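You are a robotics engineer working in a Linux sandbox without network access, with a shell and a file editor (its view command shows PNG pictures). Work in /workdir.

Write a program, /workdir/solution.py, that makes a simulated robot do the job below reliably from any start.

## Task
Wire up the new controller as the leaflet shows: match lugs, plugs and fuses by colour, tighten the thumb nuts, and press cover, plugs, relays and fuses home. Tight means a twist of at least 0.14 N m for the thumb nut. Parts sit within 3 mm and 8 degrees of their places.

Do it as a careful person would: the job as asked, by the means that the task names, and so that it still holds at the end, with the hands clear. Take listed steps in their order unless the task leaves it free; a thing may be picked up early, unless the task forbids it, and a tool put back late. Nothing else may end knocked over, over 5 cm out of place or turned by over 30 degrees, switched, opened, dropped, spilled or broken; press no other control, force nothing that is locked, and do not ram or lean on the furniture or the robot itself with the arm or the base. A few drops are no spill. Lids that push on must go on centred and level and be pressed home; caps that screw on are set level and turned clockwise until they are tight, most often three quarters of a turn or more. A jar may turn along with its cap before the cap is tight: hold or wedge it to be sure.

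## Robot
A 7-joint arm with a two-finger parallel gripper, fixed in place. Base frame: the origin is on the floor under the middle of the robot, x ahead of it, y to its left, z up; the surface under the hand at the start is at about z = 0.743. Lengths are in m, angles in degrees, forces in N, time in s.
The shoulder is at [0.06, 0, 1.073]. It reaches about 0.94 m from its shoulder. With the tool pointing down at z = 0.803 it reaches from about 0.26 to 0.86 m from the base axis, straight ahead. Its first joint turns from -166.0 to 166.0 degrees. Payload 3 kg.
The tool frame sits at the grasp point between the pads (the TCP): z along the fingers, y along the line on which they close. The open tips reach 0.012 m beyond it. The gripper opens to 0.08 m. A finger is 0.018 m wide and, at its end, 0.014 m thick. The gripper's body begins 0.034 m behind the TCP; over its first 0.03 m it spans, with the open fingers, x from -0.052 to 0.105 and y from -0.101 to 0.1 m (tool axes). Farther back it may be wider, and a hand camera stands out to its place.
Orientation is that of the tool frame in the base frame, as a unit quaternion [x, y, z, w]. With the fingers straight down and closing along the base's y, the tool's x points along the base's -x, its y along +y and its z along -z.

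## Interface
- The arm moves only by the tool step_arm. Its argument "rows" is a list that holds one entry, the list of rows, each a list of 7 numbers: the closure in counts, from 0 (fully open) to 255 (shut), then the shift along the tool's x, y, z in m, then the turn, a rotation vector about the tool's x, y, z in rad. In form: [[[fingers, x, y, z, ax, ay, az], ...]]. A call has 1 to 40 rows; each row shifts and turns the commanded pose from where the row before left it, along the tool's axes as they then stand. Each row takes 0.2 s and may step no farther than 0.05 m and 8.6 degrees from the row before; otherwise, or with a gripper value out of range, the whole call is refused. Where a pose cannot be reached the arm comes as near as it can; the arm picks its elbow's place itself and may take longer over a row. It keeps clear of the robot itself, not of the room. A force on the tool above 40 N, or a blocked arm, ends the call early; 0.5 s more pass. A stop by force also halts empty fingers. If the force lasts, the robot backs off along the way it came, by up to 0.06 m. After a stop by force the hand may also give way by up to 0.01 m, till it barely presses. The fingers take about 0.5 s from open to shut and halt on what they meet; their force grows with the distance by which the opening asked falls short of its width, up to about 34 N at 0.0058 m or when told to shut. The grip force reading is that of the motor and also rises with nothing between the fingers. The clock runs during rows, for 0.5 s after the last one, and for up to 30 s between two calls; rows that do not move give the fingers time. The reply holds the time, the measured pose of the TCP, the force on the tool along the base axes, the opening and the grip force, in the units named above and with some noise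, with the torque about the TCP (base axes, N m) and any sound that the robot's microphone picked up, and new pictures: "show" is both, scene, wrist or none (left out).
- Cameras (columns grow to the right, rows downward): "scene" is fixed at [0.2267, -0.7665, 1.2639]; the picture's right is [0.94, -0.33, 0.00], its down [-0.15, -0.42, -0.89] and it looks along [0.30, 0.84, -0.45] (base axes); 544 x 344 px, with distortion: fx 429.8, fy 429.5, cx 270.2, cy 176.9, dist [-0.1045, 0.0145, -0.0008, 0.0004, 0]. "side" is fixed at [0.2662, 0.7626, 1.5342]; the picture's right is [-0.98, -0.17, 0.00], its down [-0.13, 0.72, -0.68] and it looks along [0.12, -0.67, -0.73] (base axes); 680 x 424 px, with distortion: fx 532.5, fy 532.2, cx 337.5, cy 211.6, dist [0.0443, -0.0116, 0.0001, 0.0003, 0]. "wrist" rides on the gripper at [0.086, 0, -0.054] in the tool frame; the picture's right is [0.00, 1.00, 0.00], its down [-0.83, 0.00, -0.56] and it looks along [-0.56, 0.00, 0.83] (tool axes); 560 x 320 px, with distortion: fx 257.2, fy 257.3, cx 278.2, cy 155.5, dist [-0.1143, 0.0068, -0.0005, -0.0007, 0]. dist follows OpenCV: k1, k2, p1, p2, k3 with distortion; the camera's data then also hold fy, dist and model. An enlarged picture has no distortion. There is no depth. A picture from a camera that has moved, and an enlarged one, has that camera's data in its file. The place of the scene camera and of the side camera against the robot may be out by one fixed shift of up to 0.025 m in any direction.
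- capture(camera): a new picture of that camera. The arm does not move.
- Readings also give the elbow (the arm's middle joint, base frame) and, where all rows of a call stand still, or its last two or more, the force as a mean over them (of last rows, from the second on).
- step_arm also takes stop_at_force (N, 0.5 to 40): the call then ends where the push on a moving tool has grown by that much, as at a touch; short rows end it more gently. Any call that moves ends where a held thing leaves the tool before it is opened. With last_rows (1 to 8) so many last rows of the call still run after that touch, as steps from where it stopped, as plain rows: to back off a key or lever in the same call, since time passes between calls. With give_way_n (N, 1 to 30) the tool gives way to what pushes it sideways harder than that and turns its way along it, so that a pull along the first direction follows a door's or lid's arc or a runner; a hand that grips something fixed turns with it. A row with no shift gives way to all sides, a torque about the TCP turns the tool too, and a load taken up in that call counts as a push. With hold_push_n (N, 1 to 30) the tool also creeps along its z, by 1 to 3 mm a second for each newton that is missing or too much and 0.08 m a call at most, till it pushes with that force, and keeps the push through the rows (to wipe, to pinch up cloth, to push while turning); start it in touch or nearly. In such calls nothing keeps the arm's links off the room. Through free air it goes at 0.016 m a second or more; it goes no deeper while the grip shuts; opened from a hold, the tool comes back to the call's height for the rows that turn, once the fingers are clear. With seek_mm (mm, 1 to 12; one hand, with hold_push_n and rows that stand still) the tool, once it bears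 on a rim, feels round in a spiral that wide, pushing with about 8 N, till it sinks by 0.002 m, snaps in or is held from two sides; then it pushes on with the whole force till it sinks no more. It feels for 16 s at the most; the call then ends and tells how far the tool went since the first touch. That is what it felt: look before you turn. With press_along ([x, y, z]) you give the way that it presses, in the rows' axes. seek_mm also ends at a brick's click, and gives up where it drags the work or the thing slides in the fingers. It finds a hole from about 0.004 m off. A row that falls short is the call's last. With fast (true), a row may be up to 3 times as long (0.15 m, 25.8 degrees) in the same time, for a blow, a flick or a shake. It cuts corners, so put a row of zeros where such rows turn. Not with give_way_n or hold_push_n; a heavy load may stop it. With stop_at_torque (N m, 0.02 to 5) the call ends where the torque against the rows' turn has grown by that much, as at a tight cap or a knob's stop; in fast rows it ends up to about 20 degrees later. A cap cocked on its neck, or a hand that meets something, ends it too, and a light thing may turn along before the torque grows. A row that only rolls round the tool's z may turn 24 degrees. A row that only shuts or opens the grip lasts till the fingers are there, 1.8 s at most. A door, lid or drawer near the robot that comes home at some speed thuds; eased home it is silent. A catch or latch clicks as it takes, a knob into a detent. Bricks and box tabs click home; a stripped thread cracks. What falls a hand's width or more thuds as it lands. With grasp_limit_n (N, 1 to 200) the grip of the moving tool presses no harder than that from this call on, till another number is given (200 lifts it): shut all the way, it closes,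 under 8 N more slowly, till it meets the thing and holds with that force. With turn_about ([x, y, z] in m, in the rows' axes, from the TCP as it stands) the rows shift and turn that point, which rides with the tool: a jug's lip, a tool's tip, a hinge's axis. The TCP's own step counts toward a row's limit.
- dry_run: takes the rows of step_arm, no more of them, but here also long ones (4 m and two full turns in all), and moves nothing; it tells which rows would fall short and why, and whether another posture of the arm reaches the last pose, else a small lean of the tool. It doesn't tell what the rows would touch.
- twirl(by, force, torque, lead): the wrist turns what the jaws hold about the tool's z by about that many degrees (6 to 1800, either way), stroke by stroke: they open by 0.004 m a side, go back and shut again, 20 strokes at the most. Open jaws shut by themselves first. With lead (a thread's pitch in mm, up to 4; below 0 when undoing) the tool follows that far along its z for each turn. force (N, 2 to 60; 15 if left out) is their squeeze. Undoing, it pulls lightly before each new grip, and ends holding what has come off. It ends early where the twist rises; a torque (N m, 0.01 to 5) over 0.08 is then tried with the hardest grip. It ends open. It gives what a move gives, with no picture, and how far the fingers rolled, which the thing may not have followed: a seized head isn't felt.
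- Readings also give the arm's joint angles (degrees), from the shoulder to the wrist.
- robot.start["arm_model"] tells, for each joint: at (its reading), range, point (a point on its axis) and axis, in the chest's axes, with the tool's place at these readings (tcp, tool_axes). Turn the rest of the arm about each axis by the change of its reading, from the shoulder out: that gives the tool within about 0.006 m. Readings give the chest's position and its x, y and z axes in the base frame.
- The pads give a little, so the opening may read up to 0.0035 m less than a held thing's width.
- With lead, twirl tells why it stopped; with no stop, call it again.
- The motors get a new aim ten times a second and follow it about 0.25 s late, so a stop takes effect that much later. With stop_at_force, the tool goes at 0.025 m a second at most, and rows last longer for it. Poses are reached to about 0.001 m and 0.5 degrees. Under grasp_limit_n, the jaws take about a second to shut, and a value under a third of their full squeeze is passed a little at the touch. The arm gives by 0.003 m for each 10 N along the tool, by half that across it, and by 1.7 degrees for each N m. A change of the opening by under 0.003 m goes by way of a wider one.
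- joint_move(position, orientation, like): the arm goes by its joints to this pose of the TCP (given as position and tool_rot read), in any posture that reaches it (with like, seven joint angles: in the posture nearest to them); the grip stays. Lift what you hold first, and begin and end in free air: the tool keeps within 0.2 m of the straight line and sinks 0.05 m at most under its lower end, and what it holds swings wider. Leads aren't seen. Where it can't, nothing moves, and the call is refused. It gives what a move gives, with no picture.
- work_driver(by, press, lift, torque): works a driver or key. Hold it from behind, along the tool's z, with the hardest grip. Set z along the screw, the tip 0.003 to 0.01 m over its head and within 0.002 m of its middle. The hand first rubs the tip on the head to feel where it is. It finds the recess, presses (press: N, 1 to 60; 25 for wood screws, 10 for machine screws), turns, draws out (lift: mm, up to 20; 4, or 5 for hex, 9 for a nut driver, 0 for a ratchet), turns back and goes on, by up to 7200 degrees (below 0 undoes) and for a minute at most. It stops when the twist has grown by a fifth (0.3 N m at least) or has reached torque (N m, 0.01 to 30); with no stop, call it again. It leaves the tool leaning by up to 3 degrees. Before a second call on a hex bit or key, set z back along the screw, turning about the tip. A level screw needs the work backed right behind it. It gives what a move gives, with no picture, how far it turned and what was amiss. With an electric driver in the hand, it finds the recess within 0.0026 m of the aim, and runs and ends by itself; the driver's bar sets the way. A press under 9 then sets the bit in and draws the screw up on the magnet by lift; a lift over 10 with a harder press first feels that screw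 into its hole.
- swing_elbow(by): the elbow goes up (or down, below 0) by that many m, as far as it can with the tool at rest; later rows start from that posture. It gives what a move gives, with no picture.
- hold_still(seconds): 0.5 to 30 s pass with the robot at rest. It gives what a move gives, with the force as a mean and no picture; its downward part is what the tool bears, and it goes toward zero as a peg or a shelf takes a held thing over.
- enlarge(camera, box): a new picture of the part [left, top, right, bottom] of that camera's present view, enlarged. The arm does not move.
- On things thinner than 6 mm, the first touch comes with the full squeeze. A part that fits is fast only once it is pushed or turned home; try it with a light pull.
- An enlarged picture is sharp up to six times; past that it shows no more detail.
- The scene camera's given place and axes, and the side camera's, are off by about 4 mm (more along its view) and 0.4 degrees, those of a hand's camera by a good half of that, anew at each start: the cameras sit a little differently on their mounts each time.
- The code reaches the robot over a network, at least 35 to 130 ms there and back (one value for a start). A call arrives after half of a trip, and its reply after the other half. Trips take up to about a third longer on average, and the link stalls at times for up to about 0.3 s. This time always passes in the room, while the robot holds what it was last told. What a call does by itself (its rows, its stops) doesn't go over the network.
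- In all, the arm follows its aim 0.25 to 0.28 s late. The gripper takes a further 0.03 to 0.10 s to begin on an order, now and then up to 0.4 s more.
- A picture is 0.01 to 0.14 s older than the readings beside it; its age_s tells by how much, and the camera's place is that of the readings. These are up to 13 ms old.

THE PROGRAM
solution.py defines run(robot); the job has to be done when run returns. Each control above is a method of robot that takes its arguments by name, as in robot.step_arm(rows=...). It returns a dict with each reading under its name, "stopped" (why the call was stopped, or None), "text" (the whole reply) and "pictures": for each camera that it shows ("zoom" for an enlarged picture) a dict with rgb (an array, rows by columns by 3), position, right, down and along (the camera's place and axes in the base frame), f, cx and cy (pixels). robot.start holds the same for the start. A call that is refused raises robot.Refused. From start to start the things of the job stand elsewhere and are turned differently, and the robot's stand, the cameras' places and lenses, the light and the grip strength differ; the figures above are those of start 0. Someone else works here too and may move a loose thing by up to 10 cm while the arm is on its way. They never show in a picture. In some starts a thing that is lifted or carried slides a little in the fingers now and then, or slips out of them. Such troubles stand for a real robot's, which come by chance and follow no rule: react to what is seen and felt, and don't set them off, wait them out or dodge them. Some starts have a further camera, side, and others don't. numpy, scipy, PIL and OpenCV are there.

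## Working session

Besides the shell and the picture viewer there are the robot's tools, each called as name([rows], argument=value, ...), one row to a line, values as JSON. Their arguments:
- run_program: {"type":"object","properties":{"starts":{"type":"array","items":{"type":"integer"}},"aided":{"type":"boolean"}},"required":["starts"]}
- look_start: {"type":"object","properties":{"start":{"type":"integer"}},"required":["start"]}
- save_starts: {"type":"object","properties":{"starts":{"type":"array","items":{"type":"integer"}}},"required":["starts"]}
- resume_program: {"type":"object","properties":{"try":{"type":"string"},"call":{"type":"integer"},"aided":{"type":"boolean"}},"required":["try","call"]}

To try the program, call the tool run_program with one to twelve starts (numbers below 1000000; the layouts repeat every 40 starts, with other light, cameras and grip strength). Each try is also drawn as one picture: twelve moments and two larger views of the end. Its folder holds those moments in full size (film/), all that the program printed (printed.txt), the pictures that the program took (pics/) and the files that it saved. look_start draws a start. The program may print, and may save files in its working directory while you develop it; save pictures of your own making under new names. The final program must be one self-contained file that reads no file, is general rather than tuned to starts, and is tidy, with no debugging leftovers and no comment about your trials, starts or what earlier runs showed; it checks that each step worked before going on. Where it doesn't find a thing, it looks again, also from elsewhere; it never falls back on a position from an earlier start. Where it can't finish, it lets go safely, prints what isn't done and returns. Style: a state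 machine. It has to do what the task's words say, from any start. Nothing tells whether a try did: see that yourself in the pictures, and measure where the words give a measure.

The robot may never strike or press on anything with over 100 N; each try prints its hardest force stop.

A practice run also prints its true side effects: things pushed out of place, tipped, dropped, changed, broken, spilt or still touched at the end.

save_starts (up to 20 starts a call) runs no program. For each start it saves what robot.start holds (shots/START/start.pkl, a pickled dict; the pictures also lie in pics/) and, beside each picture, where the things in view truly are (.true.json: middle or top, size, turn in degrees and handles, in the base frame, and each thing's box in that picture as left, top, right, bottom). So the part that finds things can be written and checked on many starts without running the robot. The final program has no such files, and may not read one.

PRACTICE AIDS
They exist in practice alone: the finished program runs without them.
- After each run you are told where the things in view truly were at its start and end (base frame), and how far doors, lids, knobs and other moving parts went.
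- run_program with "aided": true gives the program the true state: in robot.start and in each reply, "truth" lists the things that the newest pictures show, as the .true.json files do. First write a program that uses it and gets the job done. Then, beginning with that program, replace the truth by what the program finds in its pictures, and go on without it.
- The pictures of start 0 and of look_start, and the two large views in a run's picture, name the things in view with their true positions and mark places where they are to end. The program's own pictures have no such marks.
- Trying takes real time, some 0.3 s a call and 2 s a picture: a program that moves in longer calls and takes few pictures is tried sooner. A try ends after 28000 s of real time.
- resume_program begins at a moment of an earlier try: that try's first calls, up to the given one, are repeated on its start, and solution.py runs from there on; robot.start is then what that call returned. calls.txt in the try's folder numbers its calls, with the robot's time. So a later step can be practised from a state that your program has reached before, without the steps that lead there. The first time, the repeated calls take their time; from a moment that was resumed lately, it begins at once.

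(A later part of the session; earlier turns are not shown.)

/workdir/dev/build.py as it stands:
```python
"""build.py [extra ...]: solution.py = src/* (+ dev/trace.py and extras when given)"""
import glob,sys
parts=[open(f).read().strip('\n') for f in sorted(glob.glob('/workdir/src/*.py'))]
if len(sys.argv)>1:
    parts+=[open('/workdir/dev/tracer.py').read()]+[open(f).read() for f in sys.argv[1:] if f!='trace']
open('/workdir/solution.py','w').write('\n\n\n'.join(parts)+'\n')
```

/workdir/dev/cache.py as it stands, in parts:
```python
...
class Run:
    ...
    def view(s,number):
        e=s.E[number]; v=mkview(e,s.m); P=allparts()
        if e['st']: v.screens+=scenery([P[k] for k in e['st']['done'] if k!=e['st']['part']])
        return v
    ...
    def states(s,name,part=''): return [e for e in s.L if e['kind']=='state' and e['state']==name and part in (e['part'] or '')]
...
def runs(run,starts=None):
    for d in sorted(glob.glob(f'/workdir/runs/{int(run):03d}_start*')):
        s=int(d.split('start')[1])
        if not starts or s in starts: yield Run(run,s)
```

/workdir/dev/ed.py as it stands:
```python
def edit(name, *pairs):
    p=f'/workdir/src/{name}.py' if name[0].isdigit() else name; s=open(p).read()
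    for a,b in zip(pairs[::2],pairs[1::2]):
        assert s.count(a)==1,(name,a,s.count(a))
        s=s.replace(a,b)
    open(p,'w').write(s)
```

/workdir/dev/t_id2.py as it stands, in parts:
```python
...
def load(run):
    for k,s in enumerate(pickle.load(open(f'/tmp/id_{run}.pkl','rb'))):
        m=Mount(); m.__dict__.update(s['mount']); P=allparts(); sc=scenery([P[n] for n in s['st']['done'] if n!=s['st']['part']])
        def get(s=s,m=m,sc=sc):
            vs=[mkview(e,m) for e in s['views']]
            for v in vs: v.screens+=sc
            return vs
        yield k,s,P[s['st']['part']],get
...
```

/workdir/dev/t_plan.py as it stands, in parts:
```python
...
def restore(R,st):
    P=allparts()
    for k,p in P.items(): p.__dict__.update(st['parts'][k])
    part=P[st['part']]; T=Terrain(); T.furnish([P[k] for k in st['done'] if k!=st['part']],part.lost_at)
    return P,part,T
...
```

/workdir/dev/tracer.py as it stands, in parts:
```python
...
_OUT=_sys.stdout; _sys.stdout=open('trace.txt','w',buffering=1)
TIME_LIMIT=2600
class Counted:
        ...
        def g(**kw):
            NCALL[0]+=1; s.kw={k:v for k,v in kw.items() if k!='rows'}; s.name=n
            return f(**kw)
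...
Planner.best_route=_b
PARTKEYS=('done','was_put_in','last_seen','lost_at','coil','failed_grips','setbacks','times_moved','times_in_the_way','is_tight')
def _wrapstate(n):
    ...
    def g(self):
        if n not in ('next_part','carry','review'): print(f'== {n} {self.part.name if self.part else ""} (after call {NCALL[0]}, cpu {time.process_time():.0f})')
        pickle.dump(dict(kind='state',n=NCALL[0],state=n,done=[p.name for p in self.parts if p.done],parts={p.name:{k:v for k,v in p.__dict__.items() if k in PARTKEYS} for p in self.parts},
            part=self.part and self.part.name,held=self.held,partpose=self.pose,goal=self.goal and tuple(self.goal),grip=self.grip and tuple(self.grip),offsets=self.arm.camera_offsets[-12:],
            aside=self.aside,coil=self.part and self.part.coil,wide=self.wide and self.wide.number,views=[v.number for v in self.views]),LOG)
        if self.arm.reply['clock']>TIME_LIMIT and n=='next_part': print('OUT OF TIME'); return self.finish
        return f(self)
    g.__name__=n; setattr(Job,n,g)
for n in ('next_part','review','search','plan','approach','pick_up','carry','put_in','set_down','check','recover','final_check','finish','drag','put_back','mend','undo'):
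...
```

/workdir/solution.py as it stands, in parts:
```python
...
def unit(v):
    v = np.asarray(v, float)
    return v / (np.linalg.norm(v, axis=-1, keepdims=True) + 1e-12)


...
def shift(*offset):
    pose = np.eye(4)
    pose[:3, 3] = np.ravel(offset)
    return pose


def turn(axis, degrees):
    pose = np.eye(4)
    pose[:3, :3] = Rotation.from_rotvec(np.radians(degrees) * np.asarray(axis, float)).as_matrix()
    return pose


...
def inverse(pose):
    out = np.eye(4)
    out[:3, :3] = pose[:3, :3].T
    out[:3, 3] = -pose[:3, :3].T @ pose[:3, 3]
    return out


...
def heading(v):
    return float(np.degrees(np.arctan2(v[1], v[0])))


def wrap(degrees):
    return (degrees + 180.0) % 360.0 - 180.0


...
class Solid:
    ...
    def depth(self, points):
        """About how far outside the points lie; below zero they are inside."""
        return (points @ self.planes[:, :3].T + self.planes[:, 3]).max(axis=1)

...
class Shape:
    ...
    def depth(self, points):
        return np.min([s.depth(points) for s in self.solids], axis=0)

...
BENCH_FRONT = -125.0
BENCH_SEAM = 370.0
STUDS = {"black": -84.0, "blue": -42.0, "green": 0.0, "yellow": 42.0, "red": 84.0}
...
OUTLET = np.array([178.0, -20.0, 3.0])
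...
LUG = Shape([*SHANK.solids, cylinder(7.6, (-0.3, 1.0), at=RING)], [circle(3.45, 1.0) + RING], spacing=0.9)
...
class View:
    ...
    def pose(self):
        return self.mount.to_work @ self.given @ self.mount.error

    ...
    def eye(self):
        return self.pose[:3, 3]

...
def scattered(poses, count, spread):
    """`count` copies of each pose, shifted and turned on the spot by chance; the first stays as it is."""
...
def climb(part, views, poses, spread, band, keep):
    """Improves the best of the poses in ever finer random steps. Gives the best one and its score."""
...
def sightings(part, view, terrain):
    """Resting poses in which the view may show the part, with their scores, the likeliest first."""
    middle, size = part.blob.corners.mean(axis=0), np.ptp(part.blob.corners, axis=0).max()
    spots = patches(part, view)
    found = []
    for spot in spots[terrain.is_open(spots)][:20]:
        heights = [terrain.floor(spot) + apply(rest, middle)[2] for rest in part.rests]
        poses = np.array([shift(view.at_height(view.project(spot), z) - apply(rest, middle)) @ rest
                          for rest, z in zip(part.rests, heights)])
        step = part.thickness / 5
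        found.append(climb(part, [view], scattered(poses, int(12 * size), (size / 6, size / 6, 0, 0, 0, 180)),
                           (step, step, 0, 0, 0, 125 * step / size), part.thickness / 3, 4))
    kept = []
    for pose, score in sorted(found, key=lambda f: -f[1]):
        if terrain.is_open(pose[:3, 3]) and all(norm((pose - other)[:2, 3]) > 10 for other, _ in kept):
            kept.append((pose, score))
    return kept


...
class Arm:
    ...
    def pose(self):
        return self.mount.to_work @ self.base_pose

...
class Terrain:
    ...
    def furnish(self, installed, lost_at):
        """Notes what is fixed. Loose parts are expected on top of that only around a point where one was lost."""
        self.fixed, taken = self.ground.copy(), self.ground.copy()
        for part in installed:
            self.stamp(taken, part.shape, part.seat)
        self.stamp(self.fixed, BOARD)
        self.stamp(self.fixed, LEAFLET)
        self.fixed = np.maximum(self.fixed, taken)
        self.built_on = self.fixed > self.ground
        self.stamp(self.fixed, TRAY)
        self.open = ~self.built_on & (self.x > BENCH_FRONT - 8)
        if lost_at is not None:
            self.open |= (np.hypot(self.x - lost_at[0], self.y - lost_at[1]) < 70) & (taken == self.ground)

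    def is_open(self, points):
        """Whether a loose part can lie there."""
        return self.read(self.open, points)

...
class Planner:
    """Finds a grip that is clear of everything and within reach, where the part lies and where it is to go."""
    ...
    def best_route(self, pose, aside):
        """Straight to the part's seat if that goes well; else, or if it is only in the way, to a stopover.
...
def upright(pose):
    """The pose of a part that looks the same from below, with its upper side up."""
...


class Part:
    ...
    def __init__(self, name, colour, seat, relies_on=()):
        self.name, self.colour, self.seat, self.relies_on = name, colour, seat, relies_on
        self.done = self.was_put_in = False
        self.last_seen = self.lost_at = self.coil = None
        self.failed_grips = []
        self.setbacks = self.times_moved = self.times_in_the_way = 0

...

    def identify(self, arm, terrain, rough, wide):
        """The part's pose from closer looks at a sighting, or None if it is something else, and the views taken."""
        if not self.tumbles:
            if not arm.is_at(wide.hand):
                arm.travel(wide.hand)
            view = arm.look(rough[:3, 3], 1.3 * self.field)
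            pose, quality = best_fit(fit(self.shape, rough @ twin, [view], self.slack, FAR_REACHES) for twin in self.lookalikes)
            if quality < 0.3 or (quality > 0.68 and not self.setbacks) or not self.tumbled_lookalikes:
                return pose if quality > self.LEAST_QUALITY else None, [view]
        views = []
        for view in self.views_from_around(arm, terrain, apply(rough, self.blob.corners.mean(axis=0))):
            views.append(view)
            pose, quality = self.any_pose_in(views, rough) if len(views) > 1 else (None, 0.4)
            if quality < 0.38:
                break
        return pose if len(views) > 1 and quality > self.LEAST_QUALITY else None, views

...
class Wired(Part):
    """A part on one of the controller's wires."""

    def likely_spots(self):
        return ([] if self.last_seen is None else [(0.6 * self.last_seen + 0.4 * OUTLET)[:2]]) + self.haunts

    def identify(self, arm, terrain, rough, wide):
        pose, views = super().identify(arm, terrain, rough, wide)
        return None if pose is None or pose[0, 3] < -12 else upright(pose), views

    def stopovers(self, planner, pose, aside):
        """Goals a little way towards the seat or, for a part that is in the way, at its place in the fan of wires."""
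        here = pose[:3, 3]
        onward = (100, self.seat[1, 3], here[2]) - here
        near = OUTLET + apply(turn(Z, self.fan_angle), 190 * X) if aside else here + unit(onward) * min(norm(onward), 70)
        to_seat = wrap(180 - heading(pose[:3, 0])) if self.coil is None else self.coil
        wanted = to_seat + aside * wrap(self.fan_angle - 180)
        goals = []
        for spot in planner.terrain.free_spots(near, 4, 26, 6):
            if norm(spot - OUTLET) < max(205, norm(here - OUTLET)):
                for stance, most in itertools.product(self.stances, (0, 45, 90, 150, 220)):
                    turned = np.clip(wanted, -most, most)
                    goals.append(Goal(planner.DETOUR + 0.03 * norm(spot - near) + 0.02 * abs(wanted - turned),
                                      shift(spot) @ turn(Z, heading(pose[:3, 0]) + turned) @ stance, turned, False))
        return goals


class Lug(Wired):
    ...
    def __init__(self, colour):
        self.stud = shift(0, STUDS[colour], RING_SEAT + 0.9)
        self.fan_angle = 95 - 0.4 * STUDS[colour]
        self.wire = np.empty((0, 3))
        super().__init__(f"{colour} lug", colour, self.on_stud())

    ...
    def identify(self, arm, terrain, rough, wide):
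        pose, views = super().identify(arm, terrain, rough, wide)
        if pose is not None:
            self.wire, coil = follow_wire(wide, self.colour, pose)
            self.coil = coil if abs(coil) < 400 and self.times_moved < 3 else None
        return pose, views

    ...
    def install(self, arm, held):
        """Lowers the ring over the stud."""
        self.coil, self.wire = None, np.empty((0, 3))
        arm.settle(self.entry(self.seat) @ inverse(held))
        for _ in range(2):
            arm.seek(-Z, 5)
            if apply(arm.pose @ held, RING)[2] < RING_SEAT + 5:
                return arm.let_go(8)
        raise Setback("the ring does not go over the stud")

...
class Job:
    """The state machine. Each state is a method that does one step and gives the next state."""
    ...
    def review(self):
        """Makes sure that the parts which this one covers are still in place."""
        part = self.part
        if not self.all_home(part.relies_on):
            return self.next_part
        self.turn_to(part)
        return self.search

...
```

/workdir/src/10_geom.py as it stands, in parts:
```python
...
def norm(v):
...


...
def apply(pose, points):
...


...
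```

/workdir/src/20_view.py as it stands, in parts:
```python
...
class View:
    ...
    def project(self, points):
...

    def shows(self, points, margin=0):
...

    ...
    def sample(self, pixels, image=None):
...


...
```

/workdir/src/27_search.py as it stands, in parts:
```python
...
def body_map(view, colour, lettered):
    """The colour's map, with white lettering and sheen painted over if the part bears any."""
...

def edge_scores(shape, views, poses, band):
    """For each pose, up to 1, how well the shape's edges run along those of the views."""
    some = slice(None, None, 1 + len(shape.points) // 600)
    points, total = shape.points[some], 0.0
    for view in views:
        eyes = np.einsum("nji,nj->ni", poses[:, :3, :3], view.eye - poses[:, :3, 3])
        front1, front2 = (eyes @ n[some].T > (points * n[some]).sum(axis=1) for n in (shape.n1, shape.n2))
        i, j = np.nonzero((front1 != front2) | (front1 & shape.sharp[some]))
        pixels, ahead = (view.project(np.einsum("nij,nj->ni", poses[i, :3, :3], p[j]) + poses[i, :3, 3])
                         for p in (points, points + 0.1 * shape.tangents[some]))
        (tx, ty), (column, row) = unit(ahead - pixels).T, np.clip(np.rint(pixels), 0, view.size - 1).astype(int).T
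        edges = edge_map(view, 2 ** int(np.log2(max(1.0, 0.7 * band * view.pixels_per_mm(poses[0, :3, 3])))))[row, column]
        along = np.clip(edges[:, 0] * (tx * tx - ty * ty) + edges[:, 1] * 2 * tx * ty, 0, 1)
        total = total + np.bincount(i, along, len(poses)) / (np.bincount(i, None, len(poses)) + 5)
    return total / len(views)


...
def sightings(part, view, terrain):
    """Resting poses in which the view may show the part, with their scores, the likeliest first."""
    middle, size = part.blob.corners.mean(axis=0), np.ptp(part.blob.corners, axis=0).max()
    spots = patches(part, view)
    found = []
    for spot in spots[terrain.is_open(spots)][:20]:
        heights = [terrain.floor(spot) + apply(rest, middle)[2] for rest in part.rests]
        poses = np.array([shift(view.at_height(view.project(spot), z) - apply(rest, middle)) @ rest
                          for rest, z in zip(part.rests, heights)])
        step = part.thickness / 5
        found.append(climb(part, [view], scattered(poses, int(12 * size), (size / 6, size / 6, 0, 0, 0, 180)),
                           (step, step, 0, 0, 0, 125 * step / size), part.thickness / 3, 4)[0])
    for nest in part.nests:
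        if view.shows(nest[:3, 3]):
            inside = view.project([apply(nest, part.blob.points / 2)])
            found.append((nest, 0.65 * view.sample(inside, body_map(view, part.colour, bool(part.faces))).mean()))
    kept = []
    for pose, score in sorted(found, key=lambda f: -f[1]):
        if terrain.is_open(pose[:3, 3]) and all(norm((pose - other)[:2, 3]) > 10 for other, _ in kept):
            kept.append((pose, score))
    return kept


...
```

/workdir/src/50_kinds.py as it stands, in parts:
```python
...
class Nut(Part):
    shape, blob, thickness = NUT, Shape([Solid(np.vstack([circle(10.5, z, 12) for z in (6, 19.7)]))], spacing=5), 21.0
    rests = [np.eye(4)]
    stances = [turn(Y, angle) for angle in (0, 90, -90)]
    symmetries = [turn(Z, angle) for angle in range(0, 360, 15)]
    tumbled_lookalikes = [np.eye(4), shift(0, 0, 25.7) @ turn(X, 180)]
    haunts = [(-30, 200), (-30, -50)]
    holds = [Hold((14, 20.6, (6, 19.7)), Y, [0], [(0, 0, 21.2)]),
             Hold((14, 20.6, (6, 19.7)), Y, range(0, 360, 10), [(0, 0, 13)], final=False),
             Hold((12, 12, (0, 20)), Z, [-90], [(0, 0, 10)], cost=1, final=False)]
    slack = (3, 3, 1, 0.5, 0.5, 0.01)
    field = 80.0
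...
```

View /tmp/m.png

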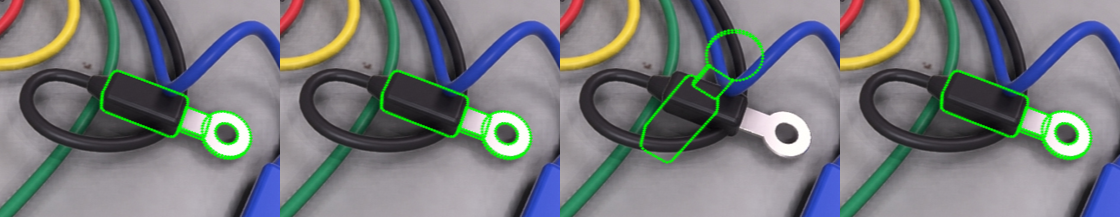

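```bash
cd /workdir/dev && python - <<'E'
from ed import edit
edit('27_search','''def edge_scores(shape''','''def colour_share(part, view, pose):
    """How much of the part's colour the view shows where the part would be."""
    core = (part.blob.points + part.blob.corners.mean(axis=0)) / 2
    return float(view.sample(view.project([apply(pose, core)]), body_map(view, part.colour, bool(part.faces))).mean())


def edge_scores(shape''',
'''    for nest in part.nests:
        if view.shows(nest[:3, 3]):
            inside = view.project([apply(nest, part.blob.points / 2)])
            found.append((nest, 0.65 * view.sample(inside, body_map(view, part.colour, bool(part.faces))).mean()))
''','''    found += [(nest, 0.65 * colour_share(part, view, nest)) for nest in part.nests if view.shows(nest[:3, 3])]
''')
E
cat > t_share.py <<'E'
from t_plan import *
rows=[]
for run in (20,21):
 for R in runs(run):
  seen=set()
  for st in R.states('plan'):
    if st['wide'] in seen or not R.E[st['wide']]['where'].startswith('look_around'): continue
    seen.add(st['wide'])
    if not any(k in st['part'] for k in ('black lug','nut','relay','white','fuse')): continue
    P,part,T=restore(R,st); v=R.view(st['wide']); c=apply(st['partpose'],part.blob.corners.mean(axis=0))
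    S=sightings(part,v,T); hit=False
    for k,(p,s) in enumerate(S[:6]):
        true=norm((apply(p,part.blob.corners.mean(axis=0))-c)[:2])<13; hit|=true
        rows.append((part.name[:5],true,s,colour_share(part,v,p),*p[:2,3],k,run,R.start,st['n']))
    if not hit: print('missed',run,R.start,st['n'],part.name,c.round())
pickle.dump(rows,open('/tmp/share.pkl','wb'))
for k in sorted({r[0] for r in rows}):
  for t in (True,False):
    A=np.array([r[2:4] for r in rows if r[0]==k and r[1]==t and r[2]>0.33]).reshape(-1,2)
    if len(A): print(k,t,len(A),'score',np.percentile(A[:,0],[0,10,50,90]).round(2),'share',np.percentile(A[:,1],[0,10,25,50,75,90]).round(2))
E
time python t_share.py
```

```text
Traceback (most recent call last):
  File "/workdir/dev/t_share.py", line 7, in <module>
    if st['wide'] in seen or not R.E[st['wide']]['where'].startswith('look_around'): continue
       ~~^^^^^^^^
KeyError: 'wide'

real	0m0.706s
user	0m0.793s
sys	0m0.070s
```

```bash
cd /workdir/dev && sed -i 's/for run in (20,21)/for run in map(int,sys.argv[1:])/' t_share.py && time python t_share.py 21; python - <<'E'
import pickle,numpy as np,collections
rows=pickle.load(open('/tmp/share.pkl','rb'))
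print(collections.Counter((r[0],int(r[4]//20*20),int(r[5]//20*20)) for r in rows if not r[1] and r[2]>0.42 and r[3]>0.4 and r[0]!='thumb').most_common(30))
E
```

```text
missed 21 48 610 thumb nut on the red stud [ 78. -18.  11.]
black True 13 score [0.51 0.63 0.83 0.86] share [0.93 0.94 0.95 0.95 0.96 0.97]
black False 65 score [0.47 0.49 0.59 0.75] share [0.25 0.51 0.62 0.75 0.92 0.98]
green True 22 score [0.59 0.83 0.99 1.  ] share [0.98 1.   1.   1.   1.   1.  ]
green False 60 score [0.33 0.36 0.46 0.53] share [0.26 0.3  0.36 0.42 0.52 0.55]
relay True 28 score [0.41 0.48 0.66 0.8 ] share [0.71 0.79 0.86 0.9  0.96 0.99]
relay False 46 score [0.33 0.35 0.44 0.63] share [0.25 0.31 0.41 0.69 0.88 0.99]
thumb True 88 score [0.42 0.48 0.86 0.91] share [0.56 0.63 0.72 0.81 0.85 0.9 ]
thumb False 400 score [0.33 0.36 0.48 0.88] share [0.06 0.47 0.6  0.75 0.83 0.89]
white True 5 score [0.56 0.57 0.66 0.72] share [0.4  0.52 0.71 0.96 0.98 0.98]
white False 23 score [0.34 0.35 0.42 0.5 ] share [0.17 0.21 0.24 0.26 0.39 0.45]
[(('black', 340, -100), 11), (('green', 60, -40), 10), (('black', 340, 360), 9), (('green', 140, -20), 5), (('green', 160, -20), 5), (('relay', -20, 320), 3), (('black', 100, 380), 2), (('black', 140, 0), 2), (('black', 120, 360), 2), (('black', 140, -20), 2), (('green', 80, 0), 2), (('relay', 160, -40), 2), (('black', 20, 280), 2), (('white', 100, -20), 2), (('green', 100, -60), 2), (('black', 280, 280), 2), (('black', 20, -100), 2), (('black', 200, -220), 2), (('black', 80, 300), 1), (('black', 200, 300), 1), (('black', 60, 280), 1), (('black', 220, 320), 1), (('black', 140, 360), 1), (('green', 100, 0), 1), (('black', 240, 360), 1), (('black', 180, 340), 1), (('black', 100, 0), 1), (('white', 180, 40), 1), (('relay', -60, 380), 1), (('relay', -40, 260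), 1)]
real	0m49.442s
user	0m48.044s
sys	0m0.711s
```

```bash
cd /workdir/dev && mkdir -p ../ex && ls ../ex; python - <<'E'
from ed import edit
edit('27_search','''    for spot in spots[terrain.is_open(spots)][:20]:
''','''    for spot in spots[terrain.is_open(spots) & part.can_be_at(spots)][:20]:
''','''        found.append(climb(part, [view], scattered(poses, int(12 * size), (size / 6, size / 6, 0, 0, 0, 180)),
                           (step, step, 0, 0, 0, 125 * step / size), part.thickness / 3, 4)[0])
''','''        pose, score = climb(part, [view], scattered(poses, int(12 * size), (size / 6, size / 6, 0, 0, 0, 180)),
                            (step, step, 0, 0, 0, 125 * step / size), part.thickness / 3, 4)[0]
        found.append((pose, min(score, 0.1 + colour_share(part, view, pose))))
''','''        if terrain.is_open(pose[:3, 3]) and all(norm((pose - other)[:2, 3]) > 10 for other, _ in kept):
''','''        if terrain.is_open(apply(pose, middle)) and all(norm((pose - other)[:2, 3]) > 10 for other, _ in kept):
''')
edit('42_terrain','''(self.x > BENCH_FRONT - 8)''','''(self.x > BENCH_FRONT - 8) & (self.x < BENCH_BACK)''')
edit('15_model','''BENCH_SEAM =''','''BENCH_BACK = 349.0
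BENCH_SEAM =''')
edit('50_kinds','''    def identify(self, arm, terrain, rough, wide):
        """The part's pose''','''    def can_be_at(self, points):
        return True

    def identify(self, arm, terrain, rough, wide):
        """The part's pose''',
'''            if quality < 0.3 or (quality''','''            quality *= colour_share(self, view, pose) > 0.2
            if quality < 0.25 or (quality''',
'''        return None if pose is None or pose[0, 3] < -12 else upright(pose), views
''','''        if pose is None or not self.can_be_at(pose[:3, 3]):
            return None, views
        self.coil = wrap(180 - heading(pose[:3, 0]))
        return upright(pose), views
''',
'''OUTLET)[:2]]) + self.haunts

''','''OUTLET)[:2]]) + self.haunts

    def can_be_at(self, points):
        return (points[..., 0] > -12) & (np.linalg.norm(points - OUTLET, axis=-1) < 320)

''',
'''        near = OUTLET + apply(turn(Z, self.fan_angle), 190 * X) if aside else here + unit(onward) * min(norm(onward), 70)
        to_seat = wrap(180 - heading(pose[:3, 0])) if self.coil is None else self.coil
        wanted = to_seat + aside * wrap(self.fan_angle - 180)
''','''        near = OUTLET + apply(turn(Z, self.fan_angle), self.reach * X) if aside else here + unit(onward) * min(norm(onward), 70)
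        wanted = self.coil + aside * wrap(self.fan_angle - 180)
''','''max(205, norm(here - OUTLET))''','''max(self.reach + 15, norm(here - OUTLET))''',
'''    """A part on one of the controller's wires."""
''','''    """A part on one of the controller's wires."""

    reach = 190.0
''',
'''        self.fan_angle = 95 - 0.4 * STUDS[colour]
''','''        self.fan_angle, self.reach = 95 - 0.4 * STUDS[colour], 170.0 if colour == "black" else 210.0
''',
'''            self.coil = coil if abs(coil) < 400 and self.times_moved < 3 else None
''','''            self.is_kinked = abs(coil) > 250 or (LUG.depth(apply(inverse(pose), self.wire[5:])) < 3).any()
            self.coil = self.coil if self.is_kinked else coil
''',
'''        self.done = self.was_put_in = False
''','''        self.done = self.was_put_in = self.is_kinked = False
''',
'''        self.coil, self.wire = None, np.empty((0, 3))
''','''        self.coil, self.wire, self.is_kinked = 0.0, np.empty((0, 3)), False
''',
'''    rests = [np.eye(4)]
''','''    rests = [np.eye(4), shift(0, 0, 10.3) @ turn(Y, 90)]
''')
edit('60_job','''        part = self.part
        route = Planner(self.arm, self.terrain, part).best_route(self.pose, self.aside)
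''','''        """Chooses a grip and a goal. A kinked wire is first drawn out straight."""
        part, planner = self.part, Planner(self.arm, self.terrain, self.part)
        route = part.is_kinked and not part.times_moved and planner.best_route(self.pose, True)
        route = route or planner.best_route(self.pose, self.aside)
''')
edit('/workdir/dev/tracer.py',"""        return f(self)
    g.__name__""","""        if n=='next_part':
            for p in [p for p in self.parts if not p.done and (p.setbacks>SKIP_AFTER or getattr(p,'unseen',0)>1)]:
                print('SKIPPED',p.name); gone=[p]+[q for q in self.parts if getattr(q,'lug',None) is p]
                self.parts=[q for q in self.parts if q not in gone]; self.pressed_in=[q for q in self.pressed_in if q not in gone]
                for q in self.parts: q.relies_on=[r for r in q.relies_on if r not in gone]
        try: return f(self)
        except Setback as e:
            if 'nowhere' in str(e): self.part.unseen=getattr(self.part,'unseen',0)+1
            raise
    g.__name__""","TIME_LIMIT=2600","TIME_LIMIT=2400; SKIP_AFTER=4","'is_tight')","'is_tight','is_kinked')")
E
cat > ../ex/short.py <<'E'
_js=Job.__init__
def _j1(self,robot):
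    _js(self,robot)
    self.parts=[p for p in self.parts if ('black' in p.name or not isinstance(p,(Lug,Nut,Plug)))]
    self.pressed_in=[p for p in self.pressed_in if p in self.parts]
    for q in self.parts: q.relies_on=[]
Job.__init__=_j1
TIME_LIMIT=1300
E
cd /workdir && python dev/build.py trace ex/short.py && python -m pyflakes solution.py 2>&1 | head; cd dev && python t_plan.py 21 42:95 51:29 44:30 | grep -v way
```

```text
_resume.py
all1.py
collect.py
fine.py
lean.py
nut.py
only.py
ring.py
survey.py
tq.py
python3.13: No module named pyflakes
42:95 95 green lug [128. 109.  11.] x [-0.95  0.08  0.3 ] z [0.31 0.4  0.86] 30 cost 18.4 w11/20 y0 l23 m60 -> [111.  41.   6.] y145 l-0 m50
51:29 29 black lug [100.  82.   6.] x [-0.48 -0.88  0.01] z [ 0.03 -0.    1.  ] 10 cost 13.7 w11/20 y-119 l9 m6 -> seat y180 l10 m18
44:30 13 black lug [ 63. 131.   6.] x [-0.    1.    0.01] z [ 0.06 -0.01  1.  ] 32 cost 7.4 w11/21 y-90 l1 m15 -> seat y-0 l-0 m58
```

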